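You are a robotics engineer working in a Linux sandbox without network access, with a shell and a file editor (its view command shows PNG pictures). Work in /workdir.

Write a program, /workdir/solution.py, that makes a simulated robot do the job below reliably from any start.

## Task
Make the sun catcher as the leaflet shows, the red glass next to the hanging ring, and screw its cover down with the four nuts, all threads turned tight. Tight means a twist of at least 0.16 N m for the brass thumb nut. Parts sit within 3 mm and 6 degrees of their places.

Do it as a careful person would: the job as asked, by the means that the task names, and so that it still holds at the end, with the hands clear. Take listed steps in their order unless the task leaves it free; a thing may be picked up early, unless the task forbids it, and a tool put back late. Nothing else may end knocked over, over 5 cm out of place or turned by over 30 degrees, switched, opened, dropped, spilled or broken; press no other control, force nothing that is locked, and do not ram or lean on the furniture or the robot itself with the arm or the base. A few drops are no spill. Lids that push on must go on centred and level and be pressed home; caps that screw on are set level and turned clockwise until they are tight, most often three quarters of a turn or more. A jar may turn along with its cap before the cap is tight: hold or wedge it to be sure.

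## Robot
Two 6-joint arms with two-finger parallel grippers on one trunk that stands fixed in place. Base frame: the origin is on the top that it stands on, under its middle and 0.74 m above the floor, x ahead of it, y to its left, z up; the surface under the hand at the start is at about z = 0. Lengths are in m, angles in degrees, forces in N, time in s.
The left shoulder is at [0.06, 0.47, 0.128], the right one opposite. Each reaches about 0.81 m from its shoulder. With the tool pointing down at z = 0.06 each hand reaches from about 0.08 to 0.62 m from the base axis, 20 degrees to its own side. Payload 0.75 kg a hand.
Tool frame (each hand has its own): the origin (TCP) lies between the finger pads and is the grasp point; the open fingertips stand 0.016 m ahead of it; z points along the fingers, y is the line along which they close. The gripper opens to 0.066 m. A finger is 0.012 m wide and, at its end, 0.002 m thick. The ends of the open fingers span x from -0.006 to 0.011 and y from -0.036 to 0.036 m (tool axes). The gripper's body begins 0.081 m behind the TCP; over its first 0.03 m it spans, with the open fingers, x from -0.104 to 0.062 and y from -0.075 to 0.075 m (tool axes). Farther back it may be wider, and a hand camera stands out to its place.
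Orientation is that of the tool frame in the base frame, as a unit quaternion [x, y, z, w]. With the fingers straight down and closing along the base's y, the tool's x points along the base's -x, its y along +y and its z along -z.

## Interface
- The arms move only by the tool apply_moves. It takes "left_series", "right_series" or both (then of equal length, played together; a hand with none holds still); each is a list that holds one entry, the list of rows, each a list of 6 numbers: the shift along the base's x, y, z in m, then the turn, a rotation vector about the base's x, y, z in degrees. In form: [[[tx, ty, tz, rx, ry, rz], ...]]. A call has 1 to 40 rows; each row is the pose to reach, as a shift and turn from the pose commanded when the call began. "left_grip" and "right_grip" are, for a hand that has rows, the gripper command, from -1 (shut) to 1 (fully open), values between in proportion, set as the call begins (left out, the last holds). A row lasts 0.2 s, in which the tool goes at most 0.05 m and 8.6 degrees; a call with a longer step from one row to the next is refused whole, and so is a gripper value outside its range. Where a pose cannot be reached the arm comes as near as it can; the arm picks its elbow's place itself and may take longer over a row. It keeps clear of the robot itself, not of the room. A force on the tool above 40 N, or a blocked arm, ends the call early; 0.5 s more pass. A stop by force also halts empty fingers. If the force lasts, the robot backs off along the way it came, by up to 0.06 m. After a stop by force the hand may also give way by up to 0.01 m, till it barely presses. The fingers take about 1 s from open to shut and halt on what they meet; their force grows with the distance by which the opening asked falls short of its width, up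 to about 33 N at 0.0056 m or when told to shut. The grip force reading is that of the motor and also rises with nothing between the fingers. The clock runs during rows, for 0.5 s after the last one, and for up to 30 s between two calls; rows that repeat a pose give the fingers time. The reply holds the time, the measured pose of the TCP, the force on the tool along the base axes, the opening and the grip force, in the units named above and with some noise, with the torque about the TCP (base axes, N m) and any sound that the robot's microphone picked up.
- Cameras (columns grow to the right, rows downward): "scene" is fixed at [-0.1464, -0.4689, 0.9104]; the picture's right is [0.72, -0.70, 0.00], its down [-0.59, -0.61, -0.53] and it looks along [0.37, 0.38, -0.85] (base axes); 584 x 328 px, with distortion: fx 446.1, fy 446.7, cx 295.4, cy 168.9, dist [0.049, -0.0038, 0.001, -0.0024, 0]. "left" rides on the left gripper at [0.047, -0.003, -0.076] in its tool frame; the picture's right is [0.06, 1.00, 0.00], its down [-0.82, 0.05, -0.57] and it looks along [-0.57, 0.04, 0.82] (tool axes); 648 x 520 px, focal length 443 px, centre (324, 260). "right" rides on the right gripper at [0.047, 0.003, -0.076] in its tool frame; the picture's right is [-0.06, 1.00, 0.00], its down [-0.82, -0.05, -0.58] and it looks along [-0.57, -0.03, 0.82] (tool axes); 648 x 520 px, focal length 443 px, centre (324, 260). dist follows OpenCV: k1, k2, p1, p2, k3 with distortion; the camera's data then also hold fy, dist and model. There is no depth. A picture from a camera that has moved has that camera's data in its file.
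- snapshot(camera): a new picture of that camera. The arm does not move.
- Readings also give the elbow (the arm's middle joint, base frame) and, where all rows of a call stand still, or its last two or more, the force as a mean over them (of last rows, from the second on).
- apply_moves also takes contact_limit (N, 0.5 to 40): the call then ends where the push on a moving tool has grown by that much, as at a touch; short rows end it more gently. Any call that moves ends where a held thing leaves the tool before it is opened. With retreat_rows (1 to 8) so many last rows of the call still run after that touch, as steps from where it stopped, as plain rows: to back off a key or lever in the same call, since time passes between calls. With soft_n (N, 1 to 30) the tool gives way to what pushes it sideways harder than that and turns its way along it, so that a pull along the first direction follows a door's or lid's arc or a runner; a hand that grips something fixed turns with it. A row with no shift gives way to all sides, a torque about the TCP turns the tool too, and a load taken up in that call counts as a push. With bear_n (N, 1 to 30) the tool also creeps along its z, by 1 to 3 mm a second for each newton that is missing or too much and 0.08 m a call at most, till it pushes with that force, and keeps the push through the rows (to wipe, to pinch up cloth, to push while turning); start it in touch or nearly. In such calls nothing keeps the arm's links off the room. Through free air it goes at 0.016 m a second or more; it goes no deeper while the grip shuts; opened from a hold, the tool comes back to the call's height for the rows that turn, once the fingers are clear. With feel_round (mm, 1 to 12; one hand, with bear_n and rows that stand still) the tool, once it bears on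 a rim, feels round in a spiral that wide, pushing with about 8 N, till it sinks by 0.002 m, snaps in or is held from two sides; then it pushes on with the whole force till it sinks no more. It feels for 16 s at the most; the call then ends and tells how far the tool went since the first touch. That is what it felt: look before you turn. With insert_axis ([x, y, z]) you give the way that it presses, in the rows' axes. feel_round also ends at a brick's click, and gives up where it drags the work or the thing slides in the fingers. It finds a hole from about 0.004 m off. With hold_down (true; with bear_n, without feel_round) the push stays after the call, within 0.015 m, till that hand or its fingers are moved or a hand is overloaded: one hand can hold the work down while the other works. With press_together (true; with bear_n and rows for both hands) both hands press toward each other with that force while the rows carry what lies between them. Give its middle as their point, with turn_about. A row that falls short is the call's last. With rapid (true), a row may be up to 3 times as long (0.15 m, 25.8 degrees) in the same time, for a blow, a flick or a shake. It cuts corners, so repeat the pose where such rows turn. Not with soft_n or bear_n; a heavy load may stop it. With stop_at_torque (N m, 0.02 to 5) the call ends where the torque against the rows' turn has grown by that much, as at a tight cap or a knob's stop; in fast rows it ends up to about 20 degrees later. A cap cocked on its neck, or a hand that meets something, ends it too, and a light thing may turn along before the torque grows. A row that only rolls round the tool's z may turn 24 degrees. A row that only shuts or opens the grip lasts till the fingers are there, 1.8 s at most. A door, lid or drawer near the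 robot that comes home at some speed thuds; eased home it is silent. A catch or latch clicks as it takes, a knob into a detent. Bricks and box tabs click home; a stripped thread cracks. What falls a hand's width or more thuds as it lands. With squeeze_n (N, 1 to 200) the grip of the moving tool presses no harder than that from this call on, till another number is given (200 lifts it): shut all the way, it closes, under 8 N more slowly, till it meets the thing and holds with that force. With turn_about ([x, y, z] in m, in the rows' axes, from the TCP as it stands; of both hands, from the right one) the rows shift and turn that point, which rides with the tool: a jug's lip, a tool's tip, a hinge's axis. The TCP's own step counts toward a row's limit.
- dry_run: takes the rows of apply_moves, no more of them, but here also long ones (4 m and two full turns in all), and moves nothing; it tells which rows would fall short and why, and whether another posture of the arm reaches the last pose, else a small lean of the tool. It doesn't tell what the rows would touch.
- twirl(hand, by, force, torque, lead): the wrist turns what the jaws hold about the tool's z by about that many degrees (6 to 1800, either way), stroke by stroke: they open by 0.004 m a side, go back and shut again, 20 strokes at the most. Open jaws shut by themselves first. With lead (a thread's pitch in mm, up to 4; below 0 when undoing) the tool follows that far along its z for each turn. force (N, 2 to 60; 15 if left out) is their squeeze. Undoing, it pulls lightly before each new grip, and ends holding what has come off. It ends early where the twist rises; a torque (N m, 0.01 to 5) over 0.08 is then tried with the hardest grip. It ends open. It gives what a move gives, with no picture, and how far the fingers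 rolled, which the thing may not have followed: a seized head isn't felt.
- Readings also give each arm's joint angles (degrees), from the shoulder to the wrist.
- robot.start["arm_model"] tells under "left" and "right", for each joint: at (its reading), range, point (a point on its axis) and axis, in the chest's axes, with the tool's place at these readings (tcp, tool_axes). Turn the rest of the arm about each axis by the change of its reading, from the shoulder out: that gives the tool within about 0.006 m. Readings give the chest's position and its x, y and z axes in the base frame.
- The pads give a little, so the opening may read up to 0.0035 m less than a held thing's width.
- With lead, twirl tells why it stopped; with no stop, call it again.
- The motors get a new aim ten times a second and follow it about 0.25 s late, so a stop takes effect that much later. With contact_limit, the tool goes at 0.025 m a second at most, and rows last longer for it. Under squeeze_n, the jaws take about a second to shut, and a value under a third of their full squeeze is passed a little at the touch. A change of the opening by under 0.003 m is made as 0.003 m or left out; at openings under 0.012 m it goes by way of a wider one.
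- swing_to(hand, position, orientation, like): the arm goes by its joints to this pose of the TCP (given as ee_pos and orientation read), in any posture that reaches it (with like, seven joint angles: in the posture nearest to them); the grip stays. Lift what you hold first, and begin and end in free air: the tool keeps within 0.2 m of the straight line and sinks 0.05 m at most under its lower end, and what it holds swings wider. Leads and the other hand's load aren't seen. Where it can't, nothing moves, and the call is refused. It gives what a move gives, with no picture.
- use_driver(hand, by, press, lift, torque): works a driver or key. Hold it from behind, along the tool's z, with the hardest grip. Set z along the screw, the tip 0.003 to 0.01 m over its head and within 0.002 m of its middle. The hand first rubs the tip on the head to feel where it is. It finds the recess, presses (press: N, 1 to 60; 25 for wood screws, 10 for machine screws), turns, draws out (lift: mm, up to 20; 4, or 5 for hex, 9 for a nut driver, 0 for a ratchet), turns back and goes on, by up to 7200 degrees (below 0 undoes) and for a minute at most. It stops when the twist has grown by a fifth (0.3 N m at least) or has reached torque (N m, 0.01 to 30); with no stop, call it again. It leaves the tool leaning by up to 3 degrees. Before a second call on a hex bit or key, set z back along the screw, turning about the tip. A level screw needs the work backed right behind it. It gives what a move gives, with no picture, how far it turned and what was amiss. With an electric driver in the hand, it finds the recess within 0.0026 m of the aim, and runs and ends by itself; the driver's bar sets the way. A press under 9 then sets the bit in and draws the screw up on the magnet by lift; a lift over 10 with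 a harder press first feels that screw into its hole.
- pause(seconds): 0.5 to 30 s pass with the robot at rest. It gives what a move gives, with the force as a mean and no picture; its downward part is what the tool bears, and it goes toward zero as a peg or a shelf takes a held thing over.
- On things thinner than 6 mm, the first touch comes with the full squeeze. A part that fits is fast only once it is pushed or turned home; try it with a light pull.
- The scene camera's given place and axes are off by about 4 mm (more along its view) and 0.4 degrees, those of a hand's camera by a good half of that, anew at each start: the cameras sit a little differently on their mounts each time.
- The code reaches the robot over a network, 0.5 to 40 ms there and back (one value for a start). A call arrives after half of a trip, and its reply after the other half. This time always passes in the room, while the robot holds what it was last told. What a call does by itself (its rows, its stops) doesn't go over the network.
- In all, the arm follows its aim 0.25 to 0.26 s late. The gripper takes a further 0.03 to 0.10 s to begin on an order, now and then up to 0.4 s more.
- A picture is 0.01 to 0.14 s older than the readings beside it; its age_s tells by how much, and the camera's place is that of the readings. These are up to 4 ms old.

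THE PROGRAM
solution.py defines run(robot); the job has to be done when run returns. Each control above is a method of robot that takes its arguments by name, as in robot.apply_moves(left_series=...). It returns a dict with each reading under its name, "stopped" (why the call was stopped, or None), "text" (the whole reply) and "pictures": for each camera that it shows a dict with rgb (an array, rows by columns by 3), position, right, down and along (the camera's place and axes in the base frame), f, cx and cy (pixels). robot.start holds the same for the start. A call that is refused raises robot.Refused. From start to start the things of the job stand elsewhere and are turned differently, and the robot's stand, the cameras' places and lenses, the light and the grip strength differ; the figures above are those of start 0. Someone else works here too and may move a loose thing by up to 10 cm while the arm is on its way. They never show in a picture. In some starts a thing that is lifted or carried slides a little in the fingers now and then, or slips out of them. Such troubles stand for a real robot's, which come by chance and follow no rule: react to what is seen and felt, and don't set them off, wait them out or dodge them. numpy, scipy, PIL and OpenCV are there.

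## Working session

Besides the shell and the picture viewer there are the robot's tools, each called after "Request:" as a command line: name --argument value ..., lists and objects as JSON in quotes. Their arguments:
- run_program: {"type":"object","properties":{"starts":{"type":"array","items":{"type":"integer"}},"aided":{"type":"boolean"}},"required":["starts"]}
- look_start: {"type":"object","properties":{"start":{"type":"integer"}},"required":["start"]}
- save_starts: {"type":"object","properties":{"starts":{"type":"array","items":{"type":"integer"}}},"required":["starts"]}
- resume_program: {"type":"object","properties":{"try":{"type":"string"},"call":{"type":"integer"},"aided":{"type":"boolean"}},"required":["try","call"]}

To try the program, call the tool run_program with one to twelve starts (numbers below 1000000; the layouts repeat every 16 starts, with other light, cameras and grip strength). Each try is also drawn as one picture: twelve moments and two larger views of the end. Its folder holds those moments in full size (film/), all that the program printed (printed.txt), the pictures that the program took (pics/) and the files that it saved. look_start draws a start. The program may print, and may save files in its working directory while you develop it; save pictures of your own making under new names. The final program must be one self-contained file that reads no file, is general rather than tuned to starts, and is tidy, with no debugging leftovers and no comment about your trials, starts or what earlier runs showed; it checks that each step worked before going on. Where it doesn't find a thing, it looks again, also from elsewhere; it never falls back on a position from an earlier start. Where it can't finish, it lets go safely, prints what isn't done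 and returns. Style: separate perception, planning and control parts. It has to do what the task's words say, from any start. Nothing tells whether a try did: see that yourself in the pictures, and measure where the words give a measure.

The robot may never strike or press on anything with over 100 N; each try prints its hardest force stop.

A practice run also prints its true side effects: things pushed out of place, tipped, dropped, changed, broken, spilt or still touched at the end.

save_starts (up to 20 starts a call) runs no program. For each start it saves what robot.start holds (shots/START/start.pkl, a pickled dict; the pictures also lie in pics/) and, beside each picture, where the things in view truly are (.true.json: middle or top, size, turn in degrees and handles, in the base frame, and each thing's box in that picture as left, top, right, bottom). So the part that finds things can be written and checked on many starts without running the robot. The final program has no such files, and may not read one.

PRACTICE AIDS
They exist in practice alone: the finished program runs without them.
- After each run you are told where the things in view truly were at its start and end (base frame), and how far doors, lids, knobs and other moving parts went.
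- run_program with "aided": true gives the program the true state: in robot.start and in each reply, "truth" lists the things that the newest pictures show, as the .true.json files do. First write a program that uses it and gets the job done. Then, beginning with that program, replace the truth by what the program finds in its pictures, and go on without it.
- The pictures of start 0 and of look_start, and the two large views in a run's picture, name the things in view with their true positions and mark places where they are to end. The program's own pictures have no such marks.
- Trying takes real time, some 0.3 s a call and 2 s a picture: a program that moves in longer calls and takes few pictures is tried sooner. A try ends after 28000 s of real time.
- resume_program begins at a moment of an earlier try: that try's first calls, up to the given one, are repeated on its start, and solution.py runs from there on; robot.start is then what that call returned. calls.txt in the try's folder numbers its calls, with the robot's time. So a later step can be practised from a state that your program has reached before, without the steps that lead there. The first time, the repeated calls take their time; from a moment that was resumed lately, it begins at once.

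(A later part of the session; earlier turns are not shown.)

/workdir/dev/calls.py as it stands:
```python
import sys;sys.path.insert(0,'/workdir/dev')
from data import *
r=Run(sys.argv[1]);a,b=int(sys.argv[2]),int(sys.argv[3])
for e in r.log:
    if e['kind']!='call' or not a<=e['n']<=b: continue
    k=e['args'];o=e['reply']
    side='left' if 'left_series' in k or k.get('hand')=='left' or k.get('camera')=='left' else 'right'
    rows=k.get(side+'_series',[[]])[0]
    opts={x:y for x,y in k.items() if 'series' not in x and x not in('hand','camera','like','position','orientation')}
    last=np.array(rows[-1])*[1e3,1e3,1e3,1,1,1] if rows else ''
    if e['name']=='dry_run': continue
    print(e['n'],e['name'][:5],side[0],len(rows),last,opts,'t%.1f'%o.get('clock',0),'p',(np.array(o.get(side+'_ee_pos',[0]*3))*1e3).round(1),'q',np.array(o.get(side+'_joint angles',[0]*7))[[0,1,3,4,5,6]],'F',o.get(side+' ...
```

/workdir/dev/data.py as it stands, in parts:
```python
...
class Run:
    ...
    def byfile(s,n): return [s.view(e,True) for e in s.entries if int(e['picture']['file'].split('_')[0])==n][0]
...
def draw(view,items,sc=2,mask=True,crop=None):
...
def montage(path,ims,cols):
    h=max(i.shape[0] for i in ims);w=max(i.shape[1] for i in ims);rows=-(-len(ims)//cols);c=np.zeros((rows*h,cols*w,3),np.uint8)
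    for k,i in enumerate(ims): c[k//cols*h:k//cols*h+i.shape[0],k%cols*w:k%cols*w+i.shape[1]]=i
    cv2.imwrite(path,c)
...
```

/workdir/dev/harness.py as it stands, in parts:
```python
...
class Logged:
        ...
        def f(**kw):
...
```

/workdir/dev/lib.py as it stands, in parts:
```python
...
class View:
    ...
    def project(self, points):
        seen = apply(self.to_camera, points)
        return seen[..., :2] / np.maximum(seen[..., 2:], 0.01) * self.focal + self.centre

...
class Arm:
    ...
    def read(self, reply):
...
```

```bash
cd /workdir && python dev/series.py 025_start7 1330 1470 | grep -v ' w4[0-9]' | cut -c1-120; grep -n "brass1\|brass3" runs/025_start15/trace.txt | head -40
```

```text
1332 l t1838  104 3| 149*3| -92 4| -75 3 c [316  -1  24] -108 0 r-0 w22 F [  9 -10   0] T-0.04
1333 l t1840  103 3| 152*3| -94 4| -75 3 c [316  -1  24] -108 0 r12 w22 F [  9 -12   0] T0.08
1334 l t1841  103 3| 155*3| -96 4| -76 3 c [316  -1  24] -108 0 r12 w22 F [ 12 -16   0] T0.16
1335 l t1842  102 3| 161*3| -98 4| -78 3 c [316  -1  24] -108 0 r12 w22 F [  8 -11   0] T0.20
1336 l t1843  101 3| 165*3|-100 4| -79 3 c [316  -1  24] -108 0 r12 w22 F [  9 -14   1] T0.17
1337 l t1844  101 3| 166*3|-102 4| -80 3 c [316  -1  24] -108 0 r12 w22 F [ 5 -7 -1] T0.08
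1338 l t1845  100 3| 169*3|-104 4| -81 3 c [316  -1  24] -108 0 r12 w22 F [ 6 -8 -1] T0.23
1339 l t1846  100 3| 171*3|-105 4| -82 3 c [317  -1  24] -108 0 r12 w22 F [ 1 -2  0] T0.19
1340 l t1848  100 3| 172*3|-105 4| -82 3 c [317  -2  24] -108 0 r12 w22 F [ 2 -4  1] T0.15
1341 l t1849   98 3| 174*3|-107 4| -84 3 c [317  -2  24] -109 0 r12 w22 F [ 6 -9  1] T0.21
1342 l t1850   98 3| 175*3|-107 4| -85 4 c [317  -2  24] -109 0 r12 w22 F [  6 -10   1] T0.18
1343 l t1851   98 3| 176*3|-107 4| -86 4 c [317  -2  24] -109 0 r12 w22 F [  9 -13   1] T0.20
1344 l t1852   97 3| 177*3|-107 4| -86 4 c [317  -2  24] -109 0 r12 w22 F [ 4 -8  0] T0.25
1345 l t1854   97 3| 178*3|-107 4| -87 4 c [317  -2  24] -109 0 r12 w22 F [  9 -14   1] T0.21
1346 l t1855   97 3| 179*3|-106 4| -87 4 c [317  -1  24] -108 0 r12 w22 F [ 5 -6  1] T0.23
1355 l t1866   97 3| 179*3|-106 4| -87 4 c [317  -1  24] -108 0 r-0 w22 F [ 2 -3  4] T0.04
1356 l t1867   97 3| 179*3|-106 4| -88 4 c [317  -1  24] -108 0 r12 w22 F [-1  2  2] T0.15
1357 l t1868   96 3| 180*3|-106 4| -88 4 c [317  -1  24] -108 0 r12 w22 F [-3  4  1] T0.26
1358 l t1870   96 3| 180*3|-106 4| -89 4 c [317  -1  24] -108 0 r12 w22 F [  7 -10   8] T0.19
1372 r t1888   96 3| 180 3|-106 4| -89*4 c [317  -1  24] -108 0 r-0 w22 F [-3 -8  1] T-0.01
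1373 r t1889   96 3| 180 3|-106 4| -88*4 c [317  -1  24] -108 0 r12 w22 F [-3 -8  0] T0.17
1374 r t1890   96 3| 180 3|-106 4| -87*4 c [317  -1  24] -108 0 r12 w22 F [-3 -8  0] T0.25
1375 r t1891   94 3| 179 3|-107 4| -86*4 c [317  -1  24] -109 0 r12 w22 F [ -2 -10   1] T0.20
1376 r t1893   94 3| 179 3|-108 4| -85*4 c [317  -1  24] -109 0 r12 w22 F [-2 -9  0] T0.14
1377 r t1894   95 3| 179 3|-108 4| -84*4 c [317  -1  24] -109 0 r12 w22 F [ 0 -3  0] T0.35
1378 r t1895   95 3| 179 3|-108 4| -83*3 c [316   0  24] -109 0 r12 w22 F [ 0 -3  0] T0.20
1379 r t1896   94 3| 178 3|-109 4| -83*4 c [316   0  24] -110 0 r12 w22 F [1 0 1] T0.18
1380 r t1897   95 3| 179 3|-108 4| -82*3 c [316   1  24] -110 0 r12 w22 F [-1 -5  1] T0.30
1381 r t1898   94 3| 178 3|-109 4| -83*3 c [316   1  24] -111 0 r12 w22 F [ 0 -2 -1] T0.22
1382 r t1899   95 3| 179 3|-109 4| -82*3 c [317   2  24] -111 0 r12 w22 F [2 4 1] T0.24
1393 r t1915   95*3| 179 3|-110 4| -82 3 c [316   2  24] -111 0 r-0 w22 F [-2 -4  4] T0.02
1394 r t1916   95*3| 179 3|-110 4| -82 3 c [316   2  24] -111 0 r12 w22 F [2 1 4] T0.27
1395 r t1917   95*3| 179 3|-110 4| -82 3 c [316   2  24] -111 0 r12 w22 F [3 2 5] T0.21
1396 r t1919   95*3| 179 3|-110 4| -82 3 c [316   2  24] -111 0 r12 w22 F [4 3 2] T0.16
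1397 r t1920   95*3| 179 3|-111 4| -82 3 c [316   2  24] -111 0 r12 w22 F [ 0 -4  2] T0.36
1398 r t1921   96*3| 179 3|-111 4| -82 3 c [316   2  24] -111 0 r12 w22 F [-3 -7  2] T0.25
1399 r t1922   96*3| 179 3|-111 4| -82 3 c [316   2  24] -111 0 r12 w22 F [ 1 -1  3] T0.20
1400 r t1923   96*3| 179 3|-111 4| -82 3 c [316   2  24] -111 0 r12 w22 F [3 0 4] T0.33
1401 r t1924   96*3| 179 3|-112 4| -82 3 c [316   2  24] -111 0 r12 w22 F [ 1 -1  5] T0.18
1402 r t1926   96*3| 179 3|-112 4| -82 3 c [316   2  24] -111 0 r12 w22 F [-4 -9  3] T0.32
1414 l t1942   96 3| 179 3|-112*4| -83 3 c [316   2  24] -111 0 r-0 w22 F [0 0 3] T0.05
1415 l t1943   96 3| 179 3|-102*4| -83 3 c [316   2  24] -111 0 r12 w22 F [ 2 -3  5] T0.23
1416 l t1944   96 3| 179 3|-100*4| -83 3 c [316   2  24] -111 0 r12 w22 F [ 3 -5  5] T0.20
1417 l t1946   96 3| 179 3| -98*4| -83 3 c [316   2  24] -111 0 r12 w22 F [ 2 -4  2] T0.22
1418 l t1947   96 3| 179 3| -90*4| -83 3 c [316   2  24] -111 0 r12 w22 F [0 0 3] T0.28
1419 l t1948   96 3| 179 3| -88*4| -83 3 c [316   2  24] -111 0 r12 w22 F [0 0 4] T0.22
1420 l t1949   96 3| 179 3| -88*4| -83 3 c [316   2  24] -111 0 r12 w22 F [-2  2  2] T0.15
1421 l t1950   96 3| 179 3| -87*4| -83 3 c [316   2  24] -111 0 r12 w22 F [-4  6  3] T0.33
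1422 l t1951   96 3| 179 3| -86*4| -83 3 c [317   2  24] -111 0 r12 w22 F [ 0 -2  4] T0.22
1423 l t1952   96 3| 179 3| -86*4| -83 3 c [317   2  24] -111 0 r12 w22 F [-3  5  2] T0.21
1434 l t1968   96 3| 179*3| -86 4| -83 3 c [317   2  24] -111 0 r-0 w22 F [-7  9  0] T0.06
1435 l t1969   96 3| 179*3| -86 4| -83 3 c [317   2  24] -111 0 r12 w22 F [-4  4 -1] T0.16
1436 l t1970   96 3| 179*3| -86 4| -83 3 c [317   2  24] -111 0 r12 w22 F [-4  3  0] T0.32
1437 l t1972   95 3| 178*3| -87 4| -84 3 c [317   2  24] -112 0 r12 w22 F [-9  9  0] T0.21
1438 l t1973   95 3| 178*3| -87 4| -84 3 c [317   2  24] -112 0 r12 w22 F [-3  1  2] T0.20
1439 l t1974   95 3| 178*3| -87 4| -84 3 c [317   2  24] -112 0 r12 w22 F [-5  4  0] T0.27
1440 l t1975   96 3| 179*3| -87 4| -84 3 c [318   2  24] -112 0 r12 w22 F [-9  9  0] T0.19
1441 l t1976   96 3| 179*3| -86 4| -84 3 c [318   2  24] -112 0 r12 w22 F [-6  5  0] T0.28
1454 r t1994   96 3| 179 3| -86 4| -84*3 c [318   2  24] -112 0 r-0 w22 F [-3 -8  1] T-0.03
1455 r t1995   96 3| 179 3| -86 4| -82*3 c [318   2  24] -112 0 r12 w22 F [-3 -9  0] T0.22
1456 r t1996   96 3| 179 3| -86 4| -82*3 c [318   2  24] -112 0 r12 w22 F [ 0 -2  1] T0.22
1457 r t1998   96 3| 179 3| -86 4| -81*3 c [318   2  24] -112 0 r12 w22 F [-1 -2  3] T0.33
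1458 r t1999   96 3| 179 3| -86 4| -80*3 c [318   2  24] -112 0 r12 w22 F [1 0 2] T0.27
1459 r t2000   95 3| 178 3| -87 4| -80*3 c [318   2  24] -113 0 r12 w22 F [ 0 -2  1] T0.17
1460 r t2001   95 3| 179 3| -87 4| -79*3 c [318   2  24] -113 0 r12 w22 F [ 0 -3  0] T0.31
1461 r t2002   96 3| 179 3| -87 4| -78*3 c [318   2  24] -113 0 r12 w22 F [3 2 4] T0.20
1462 r t2003   96 3| 179 3| -87 4| -78*3 c [318   2  24] -113 0 r12 w22 F [-3 -8  1] T0.28
537: 565  770.6  start_nut brass1
538: 565  770.6    seek brass1
544: 571  779.1    take L brass1 [156 295 8 y-6 t1]
552: 580  788.2    bring L brass1 L
565: 591  815.9  confirm brass1 L
568: 591  815.9    sits #645 brass1 -> False 
571: 595  823.1    sits #649 brass1 -> False 
573: 598  826.6    sits #652 brass1 -> False 
575: 598  826.6  start_nut brass1
576: 598  826.6    seek brass1
647: 754 1021.5    take L brass1 [156 372 6 y50 t2]
656: 764 1033.5    bring L brass1 L
661: 771 1043.1    seek brass1
667: 777 1049.5    take L brass1 [139 100 7 y-131 t2]
675: 786 1058.8    bring L brass1 L
687: 797 1074.5  confirm brass1 L
689: 797 1074.5    sits #856 brass1 -> True 
691: 797 1074.5  DONE brass1 state 798 [284 4 11 y8 t0]
692: 797 1074.5  run_down brass1
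737: 848 1193.8  DONE brass1 state 848 [285 7 11 y6 t0]
738: 848 1193.8  start_nut brass3
739: 848 1193.8    seek brass3
766: 899 1293.1  start_nut brass3
767: 899 1293.1    seek brass3
790:1014 1455.4  start_nut brass3
791:1014 1455.4    seek brass3
810:1104 1579.4  start_nut brass3
811:1104 1579.4    seek brass3
822:1113 1594.2    take L brass3 [209 79 11 y-46 t91]
830:1124 1606.0    bring L brass3 L
835:1131 1616.0    seek brass3
846:1142 1635.4    take R brass3 [151 49 10 y19 t89]
854:1151 1645.1    bring R brass3 R
859:1158 1655.9    seek brass3
865:1164 1663.2    take R brass3 [182 -99 6 y-63 t1]
873:1173 1672.0    bring R brass3 R
885:1184 1689.8  confirm brass3 R
887:1184 1689.8    sits #1251 brass3 -> True 
889:1184 1689.8  DONE brass3 state 1185 [285 5 12 y5 t0]
890:1184 1689.8  run_down brass3
```

```bash
cd /workdir && sed -n '537,690p' runs/025_start15/trace.txt | cut -c1-170
```

```text
 565  770.6  start_nut brass1
 565  770.6    seek brass1
 565  770.6      examine L brass (155 295 12)
 571  779.1        find_solid #621 #624 -> fit([156 295 8 y10 t1] s0.92 v1.00 n155) 
 571  779.1        attitude_of_nut  -> [156 295 8 y-6 t1] 
 571  779.1      = [156 295 8 y-6 t1] 
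 571  779.1    = L [156 295 8 y-6 t1] 
 571  779.1    take L brass1 [156 295 8 y-6 t1]
 573  780.7      grip L 0.033 -> 33.6 
 573  780.7      grasp L -> w 22 pitch -1 lean 0 room 32 stretch 199 stops 2 
 575  783.0      refit #628 -> <0.5 -0.1 -0.4|0.7 0.1 -0.1> s0.94 v1.00 
 577  784.1      settle L -> True [-0.3  0.3  0. ] 
 578  785.4      settle L -> True [0.3 0.4 0.2] 
 579  786.5      grip L 0.000 -> 21.4 
 580  788.2      refit #633 -> <-0.4 1.0 0.2|-0.1 -0.4 1.0> s0.90 v0.74 
 580  788.2    bring L brass1 L
 583  792.3      refit #636 -> <-0.1 -0.1 0.2|-1.8 3.7 -1.2> s0.90 v0.73 
 583  792.3    = [-59 59 21 y-90 t0] 
 583  792.3    enter L L [-59 59 21 y-90 t0] 0.013
 585  793.6      refit #638 -> <-0.1 -0.0 0.1|-0.1 0.0 -0.7> s0.87 v0.72 
 585  793.6      offset L -> <-0.2 -0.3 13.8|0.1 0.1 -0.5> 
 587  794.9      offset L -> <-0.8 -0.2 11.7|0.1 0.1 -0.1> 
 588  804.3      press L -> : [-0.0053, 0.0055, -0.0064] | stopped in row 3 (left hand): it sank and bears again, or is held from two sides; the commanded pose is now the
 588  804.3      offset L -> <-5.6 5.3 5.2|-0.5 -0.7 0.5> 
 588  804.3    offset L -> <-5.6 5.3 5.2|-0.5 -0.7 0.5> 
 589  813.2    roll  -> 170 False q6 155 tw 0.04 gf 25  ver [302  12  24] y-88 t0 nut [238  70  49] y-76 t2 nut [244 -48  34] y-15 t0 nut [358  73  34] y59 t0 
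 590  814.5    grip L 0.041 -> 40.8 
 591  815.9  = L 
 591  815.9  confirm brass1 L
 591  815.9    track #645 True <-9.7 -6.3 -2.1|-0.3 -0.1 1.4>
 591  815.9    refit #645 -> <-0.4 3.0 -0.6|0.1 0.1 -0.0> s0.17 v0.97 
 591  815.9    sits #645 brass1 -> False 
 595  823.1    track #649 True <-0.4 0.2 0.2|0.1 -0.0 4.7>
 595  823.1    refit #649 -> <-0.6 -0.2 1.6|-0.6 -0.3 0.0> s0.16 v1.00 
 595  823.1    sits #649 brass1 -> False 
 598  826.6    refit #652 -> <-0.5 -2.6 4.9|-0.4 0.2 0.0> s0.17 v1.00 
 598  826.6    sits #652 brass1 -> False 
 598  826.6  = False 
 598  826.6  start_nut brass1
 598  826.6    seek brass1
 598  826.6      examine L brass (218 54 33)
 604  833.3        refit #655 #658 -> <-1.5 -0.5 0.9|-1.4 -0.1 -2.9> s0.65 v1.00 
 604  833.3        refit #655 #658 -> <4.5 1.9 -0.7|-0.5 -2.4 15.2> s0.61 v1.00 
 604  833.3        find_solid #655 #658 -> fit([209 77 8 y142 t90] s0.61 v1.00 n106) 
 607  838.9        refit #655 #658 #661 -> <1.4 -0.0 -0.1|0.5 -2.7 -11.8> s0.62 v1.00 
 607  838.9        refit #655 #658 #661 -> <1.3 0.2 -0.3|0.3 -0.1 2.8> s0.62 v1.00 
 607  838.9        find_solid #655 #658 #661 -> fit([209 78 9 y134 t89] s0.62 v1.00 n159) 
 607  838.9      examine L brass (321 83 12)
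 613  845.7        find_solid #664 #667 -> fit([298 94 21 y80 t98] s0.37 v1.00 n38) 
 613  845.7      examine L brass (233 11 12)
 619  852.0        find_solid #670 #673 -> None 
 619  852.0      examine L brass (255 64 12)
 625  858.6        refit #676 #680 -> <2.5 0.5 0.1|0.7 0.0 3.6> s0.39 v1.00 
 625  858.6        find_solid #676 #680 -> fit([231 72 18 y117 t99] s0.39 v1.00 n57) 
 625  858.6      examine L brass (279 -21 12)
 631  865.5        find_solid #683 #686 -> None 
 631  865.5      examine R brass (274 -78 12)
 639  876.4        find_solid #691 #694 -> None 
 639  876.4      examine L brass (209 79 12)
 647  887.2        refit #699 #702 -> <-2.3 -0.4 0.5|0.2 2.2 0.7> s0.74 v1.00 
 647  887.2        refit #699 #702 -> <0.2 0.0 0.0|0.3 0.0 -2.8> s0.72 v1.00 
 647  887.2        find_solid #699 #702 -> fit([209 79 11 y138 t92] s0.72 v1.00 n89) 
 650  892.6        refit #699 #702 #705 -> <0.3 0.0 -0.1|0.7 -0.5 -0.1> s0.62 v1.00 
 650  892.6        refit #699 #702 #705 -> <-0.0 0.0 -0.0|0.4 -0.0 1.1> s0.66 v1.00 
 650  892.6        find_solid #699 #702 #705 -> fit([209 78 10 y132 t89] s0.66 v1.00 n160) 
 650  892.6      examine L brass (222 -54 12)
 656  899.8        refit #708 #711 -> <-0.6 0.4 1.4|0.4 2.4 8.5> s0.84 v1.00 
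 656  899.8        refit #708 #711 -> <0.0 -0.0 -0.1|-0.0 0.1 1.4> s0.85 v1.00 
 656  899.8        find_solid #708 #711 -> fit([234 -61 34 y14 t2] s0.85 v1.00 n169) 
 656  899.8        attitude_of_nut  -> [234 -61 34 y-29 t2] 
 656  899.8      = [234 -61 34 y-29 t2] 
 656  899.8      examine L brass (282 24 12)
 662  906.7        find_solid #714 #718 -> fit([245 33 16 y48 t103] s0.32 v1.00 n25) 
 662  906.7      examine L brass (325 29 12)
 668  913.3        find_solid #721 #724 -> None 
 668  913.3      examine L brass (201 6 12)
 674  920.4        find_solid #727 #730 -> fit([207 37 31 y13 t5] s0.14 v1.00 n14) 
 674  920.4      examine L brass (356 184 12)
 680  926.9        refit #733 -> <3.3 0.2 -2.9|-5.4 9.1 -10.0> s0.57 v1.00 
 680  926.9        refit #733 -> <-0.5 -0.0 0.0|-0.1 0.0 4.1> s0.58 v1.00 
 680  926.9        find_solid #733 #736 -> fit([339 188 8 y60 t95] s0.58 v1.00 n53) 
 683  932.2        refit #733 -> <3.3 0.2 -2.9|-5.4 9.1 -10.0> s0.57 v1.00 
 683  932.2        refit #733 -> <-0.5 -0.0 0.0|-0.1 0.0 4.1> s0.58 v1.00 
 683  932.2        find_solid #733 #736 #739 -> fit([339 188 8 y60 t95] s0.58 v1.00 n53) 
 683  932.2      examine R brass (371 -44 12)
 691  942.1        find_solid #744 #747 -> None 
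 691  942.1      examine L brass (319 -31 12)
 699  953.5        find_solid #752 #755 -> fit([286 -3 25 y-4 t21] s0.21 v0.86 n21) 
 699  953.5      examine L brass (310 229 12)
 705  960.8        find_solid #759 #762 -> None 
 705  960.8      examine L brass (315 197 12)
 711  967.5        refit #765 #768 -> <-0.7 -1.1 -0.2|0.4 -0.2 7.6> s0.46 v1.00 
 711  967.5        refit #765 #768 -> <-0.8 -0.7 -0.0|-0.1 0.0 -13.7> s0.48 v1.00 
 711  967.5        find_solid #765 #768 -> fit([316 196 12 y-112 t94] s0.48 v1.00 n65) 
 714  972.9        find_solid #765 #768 #771 -> fit([347 179 -27 y62 t97] s0.39 v1.00 n50) 
 714  972.9      examine L brass (371 51 12)
 720  979.4        find_solid #774 #777 -> fit([363 44 13 y29 t91] s0.37 v1.00 n17) 
 720  979.4      examine R brass (324 -83 12)
 728  989.9        find_solid #782 #785 -> None 
 728  989.9      examine L brass (417 294 12)
 736  999.3        find_solid #790 #793 -> fit([380 288 52 y87 t97] s0.32 v1.00 n78) 
 736  999.3      examine L brass (422 236 12)
 742 1005.9        find_solid #796 #799 -> None 
 742 1005.9      examine L brass (396 141 12)
 748 1012.7        find_solid #803 #806 -> None 
 748 1012.7      examine L brass (153 371 12)
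 754 1021.5        find_solid #809 #812 -> fit([156 372 6 y-15 t2] s0.97 v1.00 n144) 
 754 1021.5        attitude_of_nut  -> [156 372 6 y50 t2] 
 754 1021.5      = [156 372 6 y50 t2] 
 754 1021.5    = L [156 372 6 y50 t2] 
 754 1021.5    take L brass1 [156 372 6 y50 t2]
 756 1023.1      grip L 0.033 -> 33.0 
 756 1023.1      dry run refused left hand would fall short: row 17, 18 (row 17: the arm would meet the robot's body; short by 0.013 m and 1.0 
 756 1023.1      grasp L -> w 22 pitch 20 lean 20 room 34 stretch 143 stops 2 
 759 1028.4      refit #817 -> <-0.0 -0.8 0.2|-0.4 1.8 0.7> s0.97 v1.00 
 761 1029.5      settle L -> True [-0.2  0.7  0.1] 
 762 1030.6      settle L -> True [-0.3  0.2 -0.4] 
 763 1031.7      grip L 0.000 -> 21.9 
 764 1033.5      refit #822 -> <0.4 0.6 -0.2|1.1 -0.8 -1.6> s0.84 v0.75 
 764 1033.5    bring L brass1 L
 764 1033.5    set_down L (219 54 33)
 764 1033.5      resting_attitude  -> [0 0 7 y88 t1] 
 769 1040.4      press L ->  F[ 1. -1.  3.] 
 770 1041.6      grip L 0.033 -> 32.8 
 771 1043.1    seek brass1
 771 1043.1      examine L brass (140 100 7)
 777 1049.5        find_solid #832 #835 -> fit([139 100 7 y11 t2] s0.96 v1.00 n163) 
 777 1049.5        attitude_of_nut  -> [139 100 7 y-131 t2] 
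 777 1049.5      = [139 100 7 y-131 t2] 
 777 1049.5    = L [139 100 7 y-131 t2] 
 777 1049.5    take L brass1 [139 100 7 y-131 t2]
 779 1051.0      grip L 0.033 -> 32.8 
 779 1051.0      grasp L -> w 22 pitch -2 lean 0 room 44 stretch 378 stops 2 
 781 1053.7      refit #839 -> <-0.5 0.5 -0.4|0.9 0.6 -0.2> s0.91 v1.00 
 783 1054.7      settle L -> True [ 0.1 -0.4 -0.4] 
 784 1056.0      settle L -> True [ 0.3 -0.5 -0.2] 
 785 1057.1      grip L 0.000 -> 21.9 
 786 1058.8      refit #844 -> <0.1 -0.2 -0.1|0.0 -0.0 0.8> s0.82 v0.76 
 786 1058.8    bring L brass1 L
 789 1061.5      refit #847 -> <-0.1 -0.0 0.1|0.2 0.4 1.1> s0.81 v0.76 
 789 1061.5    = [-59 59 21 y-105 t0] 
 789 1061.5    enter L L [-59 59 21 y-105 t0] 0.013
 791 1062.8      refit #850 -> <0.0 -0.0 0.0|-0.2 -0.1 -0.3> s0.82 v0.76 
 791 1062.8      offset L -> <-0.4 -0.1 15.7|0.0 0.2 0.0> 
 793 1064.0      offset L -> <-0.3 0.1 8.7|0.0 0.1 0.1> 
 793 1064.0      offset L -> <-0.3 0.1 8.7|0.0 0.1 0.1> 
 793 1064.0    offset L -> <-0.3 0.1 8.7|0.0 0.1 0.1> 
 795 1072.1    roll  -> 160 False q6 156 tw 0.08 gf 25  ver [290   7  24] y-82 t0 nut [223  57  49] y-94 t1 nut [240 -59  34] y-9 t0 nut [339  74  34] y66 t0 
 796 1073.2    grip L 0.041 -> 41.4 
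 797 1074.5  = L 
 797 1074.5  confirm brass1 L
 797 1074.5    refit #856 -> <0.6 -0.4 5.0|1.0 0.8 -0.2> s0.80 v1.00 
 797 1074.5    sits #856 brass1 -> True 
 797 1074.5  = True 
```

```bash
cd /workdir && sed -n '738,890p' runs/025_start15/trace.txt | cut -c1-170; cat dev/data.py
```

```text
 848 1193.8  start_nut brass3
 848 1193.8    seek brass3
 848 1193.8      examine L brass (473 250 12)
 855 1205.6        find_solid #913 #916 -> None 
 855 1205.6      examine R brass (-81 -224 12)
 863 1215.8        find_solid #921 #924 -> None 
 863 1215.8      examine R brass (-83 -57 12)
 869 1222.9        find_solid #927 #930 -> None 
 869 1222.9      examine R brass (-107 -13 12)
 875 1228.2        find_solid #933 #936 -> None 
 875 1228.2      examine R brass (-208 29 12)
 881 1236.1        find_solid #939 #942 -> None 
 881 1236.1      examine L brass (-287 142 12)
 881 1236.1      !! examine the right hand finds no way there
 881 1236.1      examine R brass (309 28 12)
 881 1236.1      !! examine the right hand finds no way there
 881 1236.1      examine R brass (208 76 12)
 881 1236.1      !! examine the right hand finds no way there
 881 1236.1      examine L brass (311 80 12)
 881 1236.1      !! examine the right hand finds no way there
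 881 1236.1      examine R brass (228 -57 12)
 881 1236.1      !! examine the right hand finds no way there
 881 1236.1      examine R brass (215 39 12)
 881 1236.1      !! examine the right hand finds no way there
 881 1236.1      dry run refused right hand would fall short: row 5, 6, 7, 8, 9, 10, 11, 12, 13, 14, 15, 16, 17, 18, 19 (row 5: the arm would m
 899 1293.1    !! seek no such part is to be seen
 899 1293.1  !! start_nut no such part is to be seen
 899 1293.1  recover 
 899 1293.1  start_nut brass3
 899 1293.1    seek brass3
 899 1293.1      examine L brass (211 81 12)
 907 1304.3        refit #966 #969 -> <-0.2 -0.1 0.0|0.1 -0.0 -3.5> s0.75 v1.00 
 907 1304.3        refit #966 #969 -> <-0.7 -0.2 0.1|0.0 0.2 3.2> s0.76 v1.00 
 907 1304.3        find_solid #966 #969 -> fit([209 79 12 y140 t92] s0.76 v1.00 n92) 
 910 1309.6        refit #966 #969 #972 -> <-0.3 -0.0 0.1|-0.2 -0.9 -14.9> s0.65 v1.00 
 910 1309.6        refit #966 #969 #972 -> <0.4 0.1 -0.1|0.2 -0.1 -1.8> s0.70 v1.00 
 910 1309.6        find_solid #966 #969 #972 -> fit([209 78 10 y123 t89] s0.70 v1.00 n142) 
 910 1309.6      examine R brass (221 -51 12)
 918 1320.7        find_solid #977 #980 -> fit([231 -58 35 y-6 t1] s0.90 v1.00 n183) 
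 918 1320.7        attitude_of_nut  -> [231 -58 35 y2 t1] 
 918 1320.7      = [231 -58 35 y2 t1] 
 933 1339.5      examine R brass (327 -88 12)
 941 1348.5        find_solid #1001 #1004 -> None 
 971 1384.4      examine R brass (-79 -10 12)
 974 1387.8        dry run refused right hand would fall short: row 9, 10, 11, 12, 13, 14, 15, 16 (row 9: the arm would meet the robot's body; sh
 974 1387.8        dry run refused right hand would fall short: row 9, 10, 11, 12, 13 (row 9: the arm would meet the robot's body; short by 0.009
 979 1391.2        find_solid #1037 #1042 -> None 
1000 1436.2      examine L brass (290 604 12)
1006 1442.0        find_solid #1067 #1070 -> None 
1014 1455.4    !! seek no such part is to be seen
1014 1455.4  !! start_nut no such part is to be seen
1014 1455.4  recover 
1014 1455.4  start_nut brass3
1014 1455.4    seek brass3
1014 1455.4      examine R brass (216 -51 12)
1020 1464.0        find_solid #1081 #1084 -> fit([231 -58 35 y0 t1] s0.89 v1.00 n182) 
1020 1464.0        attitude_of_nut  -> [231 -58 35 y14 t1] 
1020 1464.0      = [231 -58 35 y14 t1] 
1020 1464.0      examine R brass (208 73 12)
1026 1471.1        refit #1087 #1090 -> <2.2 -0.5 0.3|-1.4 1.0 2.3> s0.58 v1.00 
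1026 1471.1        refit #1087 #1090 -> <0.2 -0.1 -0.0|0.5 -0.2 -8.1> s0.56 v1.00 
1026 1471.1        find_solid #1087 #1090 -> fit([222 83 -21 y123 t94] s0.56 v1.00 n62) 
1029 1476.5        find_solid #1087 #1090 #1093 -> fit([212 73 12 y-148 t95] s0.40 v1.00 n86) 
1044 1492.1      examine R brass (-80 -9 12)
1047 1495.4        dry run refused right hand would fall short: row 8, 9, 10, 11, 12, 13, 14, 15, 16 (row 8: the arm would meet the robot's body;
1047 1495.4        dry run refused right hand would fall short: row 8, 9, 10, 11, 12, 13 (row 8: the arm would meet the robot's body; short by 0.
1052 1498.8        find_solid #1112 #1117 -> None 
1098 1573.5      examine L brass (289 604 12)
1104 1579.4        find_solid #1167 #1170 -> None 
1104 1579.4    !! seek no such part is to be seen
1104 1579.4  !! start_nut no such part is to be seen
1104 1579.4  recover 
1104 1579.4  start_nut brass3
1104 1579.4    seek brass3
1104 1579.4      examine L brass (206 83 12)
1110 1588.8        refit #1173 #1176 -> <-0.2 0.1 0.0|0.1 0.0 -11.6> s0.82 v1.00 
1110 1588.8        refit #1173 #1176 -> <-0.3 -0.1 0.0|-0.2 0.1 -0.5> s0.87 v1.00 
1110 1588.8        find_solid #1173 #1176 -> fit([209 79 12 y138 t92] s0.87 v1.00 n104) 
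1113 1594.2        refit #1173 #1176 #1179 -> <-0.1 0.1 0.0|-0.0 0.1 5.9> s0.75 v1.00 
1113 1594.2        refit #1173 #1176 #1179 -> <0.3 0.0 -0.1|0.2 -0.1 -1.5> s0.74 v1.00 
1113 1594.2        find_solid #1173 #1176 #1179 -> fit([209 79 11 y138 t91] s0.74 v1.00 n151) 
1113 1594.2        attitude_of_nut  -> [209 79 11 y-46 t91] 
1113 1594.2      = [209 79 11 y-46 t91] 
1113 1594.2    = L [209 79 11 y-46 t91] 
1113 1594.2    take L brass3 [209 79 11 y-46 t91]
1115 1596.1      grip L 0.033 -> 33.6 
1115 1596.1      grasp L -> w 22 pitch -37 lean 54 room 28 stretch 413 stops 2 
1117 1599.4      refit #1183 -> <1.1 1.4 0.8|-0.6 1.8 -1.1> s0.87 v1.00 
1120 1601.1      settle L -> True [ 1.3 -0.2  0.2] 
1122 1603.1      settle L -> True [0.7 1.1 0.3] 
1123 1604.2      grip L 0.000 -> 21.8 
1124 1606.0      refit #1190 -> <-0.3 1.1 -0.3|0.3 -2.7 0.3> s0.88 v0.73 
1124 1606.0    bring L brass3 L
1124 1606.0    set_down L (349 -46 33)
1124 1606.0      resting_attitude  -> [0 0 9 y0 t23] 
1129 1613.3      press L ->  F[ 1. -1.  4.] 
1130 1614.5      grip L 0.033 -> 32.6 
1131 1616.0    seek brass3
1131 1616.0      examine R brass (160 50 9)
1139 1628.8        refit #1202 #1205 -> <0.2 -0.2 -0.0|-0.4 0.2 12.3> s0.77 v1.00 
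1139 1628.8        refit #1202 #1205 -> <-0.2 0.4 0.0|0.3 -0.3 21.0> s0.77 v1.00 
1139 1628.8        find_solid #1202 #1205 -> fit([151 49 10 y-120 t90] s0.77 v1.00 n102) 
1142 1635.4        refit #1202 #1205 #1208 -> <-0.0 0.0 0.0|0.0 -0.1 10.2> s0.80 v1.00 
1142 1635.4        refit #1202 #1205 #1208 -> <-0.0 0.1 -0.0|0.0 0.1 14.0> s0.78 v1.00 
1142 1635.4        find_solid #1202 #1205 #1208 -> fit([151 49 10 y-117 t89] s0.78 v1.00 n164) 
1142 1635.4        attitude_of_nut  -> [151 49 10 y19 t89] 
1142 1635.4      = [151 49 10 y19 t89] 
1142 1635.4    = R [151 49 10 y19 t89] 
1142 1635.4    take R brass3 [151 49 10 y19 t89]
1144 1637.3      grip R 0.033 -> 33.0 
1144 1637.3      grasp R -> w 22 pitch -3 lean 86 room 31 stretch 528 stops 2 
1146 1640.1      refit #1212 -> <2.2 0.2 0.8|0.8 -2.5 -1.2> s0.86 v1.00 
1148 1641.1      settle R -> True [1.1 0.4 1.4] 
1149 1642.2      settle R -> True [ 0.1  0.4 -1. ] 
1150 1643.4      grip R 0.000 -> 21.4 
1151 1645.1      refit #1218 -> <-2.5 0.6 -1.1|-0.8 3.4 -1.4> s0.91 v0.71 
1151 1645.1    bring R brass3 R
1151 1645.1    set_down R (349 -46 33)
1151 1645.1      resting_attitude  -> [0 0 11 y-2 t49] 
1156 1653.3      press R ->  F[-0.  1.  3.] 
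1157 1654.4      grip R 0.032 -> 32.3 
1158 1655.9    seek brass3
1158 1655.9      examine R brass (190 -110 11)
1164 1663.2        find_solid #1228 #1231 -> fit([182 -99 6 y-3 t1] s0.95 v1.00 n161) 
1164 1663.2        attitude_of_nut  -> [182 -99 6 y-63 t1] 
1164 1663.2      = [182 -99 6 y-63 t1] 
1164 1663.2    = R [182 -99 6 y-63 t1] 
1164 1663.2    take R brass3 [182 -99 6 y-63 t1]
1166 1664.7      grip R 0.033 -> 33.0 
1166 1664.7      grasp R -> w 22 pitch 1 lean 0 room 60 stretch 390 stops 2 
1168 1666.8      refit #1235 -> <0.4 -0.6 1.1|-0.1 2.0 0.2> s0.96 v1.00 
1170 1667.8      settle R -> True [-0.   0.   0.2] 
1171 1668.9      settle R -> True [ 0.5 -0.1 -0.1] 
1172 1670.2      grip R 0.000 -> 21.4 
1173 1672.0      refit #1240 -> <0.1 -0.2 -0.6|0.3 -2.8 -0.3> s0.90 v0.73 
1173 1672.0    bring R brass3 R
1176 1675.7      refit #1243 -> <-0.0 -0.0 -0.1|-0.8 -0.1 -1.1> s0.85 v0.72 
1176 1675.7    = [59 -59 22 y-135 t0] 
1176 1675.7    enter R R [59 -59 22 y-135 t0] 0.013
1178 1677.0      refit #1245 -> <0.2 -0.0 0.3|0.6 3.1 1.7> s0.80 v0.74 
1178 1677.0      offset R -> <0.3 0.0 17.4|2.2 -2.7 1.9> 
1180 1678.5      offset R -> <-0.1 -0.3 8.3|0.1 -0.3 0.2> 
1180 1678.5      offset R -> <-0.1 -0.3 8.3|0.1 -0.3 0.2> 
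1180 1678.5    offset R -> <-0.1 -0.3 8.3|0.1 -0.3 0.2> 
1182 1687.3    roll  -> 160 False q6 163 tw 0.12 gf 26  ver [290  10  24] y-84 t0 nut [225  62  34] y18 t0 nut [356 -42  50] y100 t2 nut [238 -54  34] y-10 t0 nut [341  7
1183 1688.4    grip R 0.041 -> 41.4 
1184 1689.8  = R 
1184 1689.8  confirm brass3 R
1184 1689.8    refit #1251 -> <0.1 1.1 3.5|-0.5 0.3 0.2> s0.89 v1.00 
1184 1689.8    sits #1251 brass3 -> True 
1184 1689.8  = True 
1184 1689.8  DONE brass3 state 1185 [285 5 12 y5 t0]
1184 1689.8  run_down brass3
import sys;sys.path.insert(0,'/workdir/dev')
from lib import *
import pickle,time
np.set_printoptions(linewidth=200,suppress=True,precision=2)
U=np.array([1e3]*3+[1/DEG]*3)
class Run:
    def __init__(s,name):
        s.name=name;s.st,s.log=pickle.load(open(f'/workdir/runs/{name}/log.pkl','rb'))
        s.kin={a:Kinematics(s.st,a) for a in('left','right')}
        s.cal={a:Calibration(s.kin[a],s.st['pictures'][a],a) for a in s.kin}
        s.entries=[e for e in s.log if e['kind']=='view']
        s.truth={}
        for e in s.entries:
            for t in e['truth'] or []: s.truth[(t['name'],tuple(t['centre']))]=t
    def view(s,e,logged=False):
        p=dict(e['picture']);p['rgb']=cv2.imread(f"/workdir/runs/{s.name}/pics/{p['file']}")[...,::-1]
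        c=s.cal[e['side']]
        if logged:
            import copy;c=copy.copy(c);c.values=e['values'];c.fitted=bool(np.any(e['values']))
        v=View(p,c,e['q'],e['opening']);v.file=p['file'];v.entry=e;return v
    def views(s,side=None,tag=None,logged=False): return [s.view(e,logged) for e in s.entries if side in(None,e['side']) and tag in(None,e['tag'])]
    def byfile(s,n): return [s.view(e,True) for e in s.entries if int(e['picture']['file'].split('_')[0])==n][0]
    def things(s,word): return [t for k,t in s.truth.items() if word in k[0]]
def draw(view,items,sc=2,mask=True,crop=None):
    im=cv2.resize(view.rgb[...,::-1].astype(np.uint8),None,fx=sc,fy=sc,interpolation=cv2.INTER_CUBIC)
    P=lambda X:np.round(((view.project(X)+.5)*sc-.5)*16).clip(-1e6,1e6).astype(np.int32)
    for shape,place in items:
        E=shape.edges(apply(inverse(place),view.eye)) if hasattr(shape,'edges') else shape
        cv2.polylines(im,list(P(apply(place,E))),False,(255,255,0),1,cv2.LINE_AA,4)
    if mask:
        cs,_=cv2.findContours(view.fingers,cv2.RETR_LIST,cv2.CHAIN_APPROX_SIMPLE)
        cv2.polylines(im,[(c*sc).astype(np.int32) for c in cs],True,(255,0,255),1)
    if crop is not None:
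        (u,v),r=crop;im=cv2.getRectSubPix(im,(int(2*r*sc),int(2*r*sc)),(float(u*sc),float(v*sc)))
    cv2.putText(im,view.file[:-4],(4,14),0,.45,(255,0,255),1)
    return im
def montage(path,ims,cols):
    h=max(i.shape[0] for i in ims);w=max(i.shape[1] for i in ims);rows=-(-len(ims)//cols);c=np.zeros((rows*h,cols*w,3),np.uint8)
    for k,i in enumerate(ims): c[k//cols*h:k//cols*h+i.shape[0],k%cols*w:k%cols*w+i.shape[1]]=i
    cv2.imwrite(path,c)
SETS=['008_start3','009_start1','009_start2','009_start4','009_start5']
```

```bash
cd /workdir && python dev/calls.py 025_start15 583 591 | cut -c1-330; python - <<'E'
import sys;sys.path.insert(0,'dev')
from data import *
r=Run('025_start15')
for e in r.log:
    if e['kind']=='call' and 584<=e['n']<=591 and e['reply'].get('truth'):
        print(e['n'],[(t['name'][-3:],t['centre'],t['yaw'],t['tilt']) for t in e['reply']['truth'] if 'cover' in t['name'] or 'nut' in t['name'] and t['centre'][0]<.25 and 0<t['centre'][1]<.1])
    if e['kind']=='call' and e['n']==588: print(e['reply']['text'])
ims=[]
for n in (655,658,661,699,702,705,966,969,972,1087,1090,1093):
    v=r.byfile(n);p=np.array([.209,.079,.011])
    ims.append(draw(v,[],4,crop=(v.project(p),45)))
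montage('/tmp/a.png',ims,4)
E
```

```text
583 apply l 16 [  79.83 -228.44   -0.46    3.86    1.51  -84.5 ] {} t792.3 p [241.1  70.7  66.6] q [66.4 21.8 91.4 -1.9 68.1  9.4] F [-3.3, 8.8, -0.6] T [-0.07, -0.12, 0.04] w 0.0214 
584 snaps l 0  {} t0.0 p [0. 0. 0.] q [0 0 0 0 0 0] F None T None w None 
585 apply l 3 [-3.29  1.91 -1.17 -4.4  -1.98  2.6 ] {} t793.6 p [239.1  71.   59.2] q [66.8 19.8 96.2 -2.3 61.2 12.6] F [5.1, -10.4, -2.2] T [0.09, 0.12, -0.05] w 0.0214 
586 snaps l 0  {} t0.0 p [0. 0. 0.] q [0 0 0 0 0 0] F None T None w None 
587 apply l 3 [  1.23   2.54 -16.45   1.18   0.48   0.71] {} t794.9 p [238.7  70.5  56.9] q [66.8 20.1 96.3 -2.3 60.8 13. ] F [-0.3, -0.1, 9.7] T [0.22, 0.09, 0.0] w 0.0214 
588 apply l 3 [0. 0. 0. 0. 0. 0.] {'bear_n': 6, 'feel_round': 4, 'insert_axis': [0, 0, -1]} t804.3 p [233.6  76.   50.5] q [67.4 19.  99.5 -3.  57.9 14.6] F [0.7, -3.6, 3.5] T [0.21, 0.01, 0.02] w 0.0214 stopped in row 3 (left hand): it sank and bears again, or is held from two sides; the commanded pose is now the measured one
589 apply l 22 [  -0.     -0.     -1.5    13.12  -11.46 -169.1 ] {'stop_at_torque': 0.07} t813.2 p [240.   77.8  48.9] q [  66.7   18.9   99.9   -3.6   57.  -155. ] F [2.4, -2.1, 0.3] T [-0.01, -0.08, 0.04] w 0.0213 
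590 apply l 2 [0. 0. 0. 0. 0. 0.] {'left_grip': 0.25151515151515147} t814.5 p [240.5  78.9  48.9] q [  66.7   18.9   99.9   -3.7   57.1 -155. ] F [1.8, 1.4, -0.3] T [-0.11, -0.05, -0.06] w 0.0408 
591 apply l 4 [ 0.  0. 35.  0.  0.  0.] {} t815.9 p [234.9  78.3  74.7] q [  67.3   17.2   97.1   -3.2   62.9 -155.1] F [1.2, -0.1, -5.3] T [-0.07, -0.07, 0.04] w 0.0413 
584 [('ver', [0.302, 0.012, 0.024], -88.0, 0), ('nut', [0.24, 0.07, 0.056], -79.0, 2)]
585 [('ver', [0.302, 0.012, 0.024], -88.0, 0), ('nut', [0.239, 0.07, 0.049], -76.0, 2)]
586 [('ver', [0.302, 0.012, 0.024], -88.0, 0), ('nut', [0.238, 0.07, 0.049], -76.0, 2)]
587 [('ver', [0.302, 0.012, 0.024], -88.0, 0), ('nut', [0.238, 0.069, 0.046], -76.0, 2)]
588 [('ver', [0.302, 0.012, 0.024], -88.0, 0), ('nut', [0.233, 0.075, 0.044], -74.0, 29)]
clock: 804.3
left_ee_pos: [0.2336, 0.076, 0.0505]
left_orientation: [0.456, 0.889, -0.003, 0.039]
left_wrist_force: [0.7, -3.6, 3.5]
left_mean force: [0.71, -1.44, 8.48]
left_ft_torque: [0.21, 0.01, 0.02]
left_grip_width: 0.0214
left_grip_force: 25.3
left_joint angles: [67.4, 19.0, 0.0, 99.5, -3.0, 57.9, 14.6]
left_elbow: [0.119, 0.3279, 0.3918]
right_ee_pos: [0.3066, -0.3277, 0.1727]
right_orientation: [-0.293, 0.955, 0.037, 0.022]
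right_wrist_force: [0.6, 0.0, 0.3]
right_mean force: [-0.03, 0.03, -0.07]
right_ft_torque: [0.02, 0.03, 0.0]
right_grip_width: 0.0659
right_grip_force: 0.1
right_joint angles: [27.3, -15.0, 0.0, 116.8, 3.9, 75.1, -7.7]
right_elbow: [0.0419, -0.479, 0.4331]
left joints allow a turn about the tool's z of: [190.0, -160.0]
the left tool went since the first touch: [-0.0053, 0.0055, -0.0064]
chest position: [0.0001, 0.0001, 0.128]
chest axes: [[1.0, 0.0, 0.0], [0.0, 1.0, 0.0], [0.0, 0.0, 1.0]]
stopped in row 3 (left hand): it sank and bears again, or is held from two sides; the commanded pose is now the measured one
589 [('ver', [0.295, 0.011, 0.024], -84.0, 0), ('nut', [0.239, 0.078, 0.042], 118.0, 20)]
590 [('ver', [0.29, 0.007, 0.024], -82.0, 0), ('nut', [0.213, 0.081, 0.012], 44.0, 90)]
591 [('ver', [0.29, 0.007, 0.024], -82.0, 0), ('nut', [0.213, 0.081, 0.012], 44.0, 90)]
```

View /tmp/a.png

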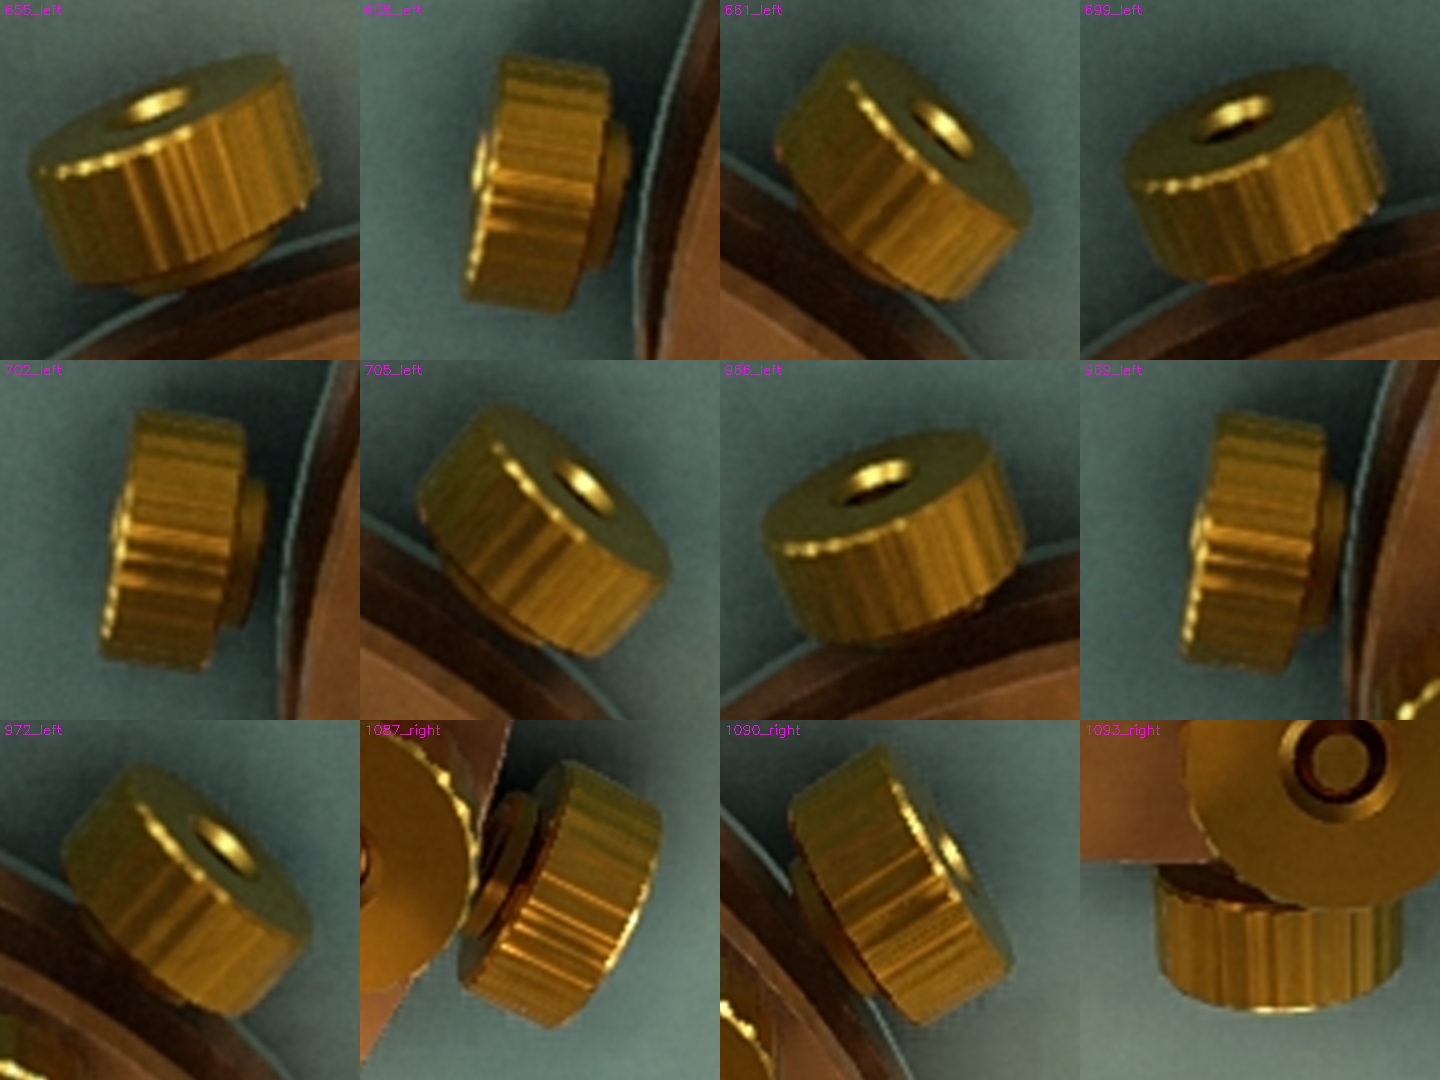

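```bash
cd /workdir && python - <<'E'
import sys;sys.path.insert(0,'dev')
from data import *
import fake
print(open('dev/fake.py').read())
r=Run('025_start15')
for e in r.log:
    if e['kind']=='fit' and any(f.startswith(('636','638')) for f in e['files']): print(e['files'],e['place'][:3,3]*1e3)
print([k for k in r.entries[0]])
E
ls runs/025_start15/state*; sed -n 520,537p runs/025_start15/trace.txt | cut -c1-150
```

```text
import sys;sys.path.insert(0,'/workdir/dev')
from data import *
import glob
class Fake:
    class Refused(Exception): pass
    def __init__(s,start): s.start=start
    def dry_run(s,**k): return {'text':''}
def job_at(run,n=None):
    st,log=pickle.load(open(f'/workdir/runs/{run}/log.pkl','rb'))
    ns=sorted(int(f.split('_')[-1][:-4]) for f in glob.glob(f'/workdir/runs/{run}/state_*.pkl'))
    n=max(x for x in ns if n is None or x<=n);S=pickle.load(open(f'/workdir/runs/{run}/state_{n}.pkl','rb'))
    job=Job(Fake(st));job.ready=True
    for a,d,sh in zip(job.arms,S['arms'],S['shade']):
        a.model.values=d.pop('values');a.model.fitted=True;vars(a.slack).update(d.pop('slack_'));vars(a).update(d);job.bench.table_shade[a.model]=sh
    vars(job.bench).update(S['bench']);job.bench.leads=[Lead(**l) for l in S['leads']];job.bench.done=[Slot(*x) for x in S['done']]
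    return job

['636_left.png'] [235.36  67.58  56.72]
['638_left.png'] [234.04  66.71  49.3 ]
['kind', 'side', 'picture', 'q', 'opening', 'values', 'truth', 'tag']
runs/025_start15/state_107.pkl
runs/025_start15/state_1185.pkl
runs/025_start15/state_1237.pkl
runs/025_start15/state_1276.pkl
runs/025_start15/state_1296.pkl
runs/025_start15/state_1320.pkl
runs/025_start15/state_1358.pkl
runs/025_start15/state_1378.pkl
runs/025_start15/state_1396.pkl
runs/025_start15/state_1410.pkl
runs/025_start15/state_1429.pkl
runs/025_start15/state_1447.pkl
runs/025_start15/state_1463.pkl
runs/025_start15/state_1481.pkl
runs/025_start15/state_1499.pkl
runs/025_start15/state_159.pkl
runs/025_start15/state_187.pkl
runs/025_start15/state_237.pkl
runs/025_start15/state_266.pkl
runs/025_start15/state_292.pkl
runs/025_start15/state_318.pkl
runs/025_start15/state_344.pkl
runs/025_start15/state_370.pkl
runs/025_start15/state_376.pkl
runs/025_start15/state_408.pkl
runs/025_start15/state_437.pkl
runs/025_start15/state_488.pkl
runs/025_start15/state_515.pkl
runs/025_start15/state_565.pkl
runs/025_start15/state_798.pkl
runs/025_start15/state_82.pkl
runs/025_start15/state_848.pkl
 548  733.3    grip L 0.041 -> 41.4 
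 551  739.2    roll  -> -331 False q6 -164 tw -0.09 gf 0   
 551  739.2    refit #603 -> <-0.3 -0.2 -0.0|0.9 0.6 -0.2> s0.88 v1.00 
 553  740.7    settle L -> True [ 0.1  0.6 -0.1] 
 554  742.1    grip L 0.000 -> 21.6 
 554  742.1    grip_nut  -> h 3.0 exp 1.9 frame [297 9 12 y1 t0] 
 555  750.4    roll  -> 330 False q6 165 tw 0.07 gf 25  ver [302  13  24] y-88 t0 nut [245 -47  35] y-160 t0 nut [359  73  34] y59 t0 
 556  751.5    grip L 0.042 -> 41.6 
 559  757.6    roll  -> -330 False q6 -164 tw -0.07 gf 0   
 559  757.6    refit #611 -> <-0.3 -0.1 -0.8|0.8 0.4 0.2> s0.86 v1.00 
 561  759.3    settle L -> True [ 0.5 -0.6 -1. ] 
 562  760.6    grip L 0.000 -> 21.6 
 562  760.6    grip_nut  -> h 2.2 exp 1.0 frame [296 10 12 y1 t0] 
 563  768.2    roll  -> 245 False q6 80 tw 0.15 gf 24  ver [301  13  24] y-89 t0 nut [243 -46  34] y-131 t0 nut [359  73  34] y58 t0 
 564  769.3    grip L 0.042 -> 41.1 
 565  770.6  = True 
 565  770.6  DONE brass2 state 565 [296 10 12 y1 t0]
 565  770.6  start_nut brass1
```

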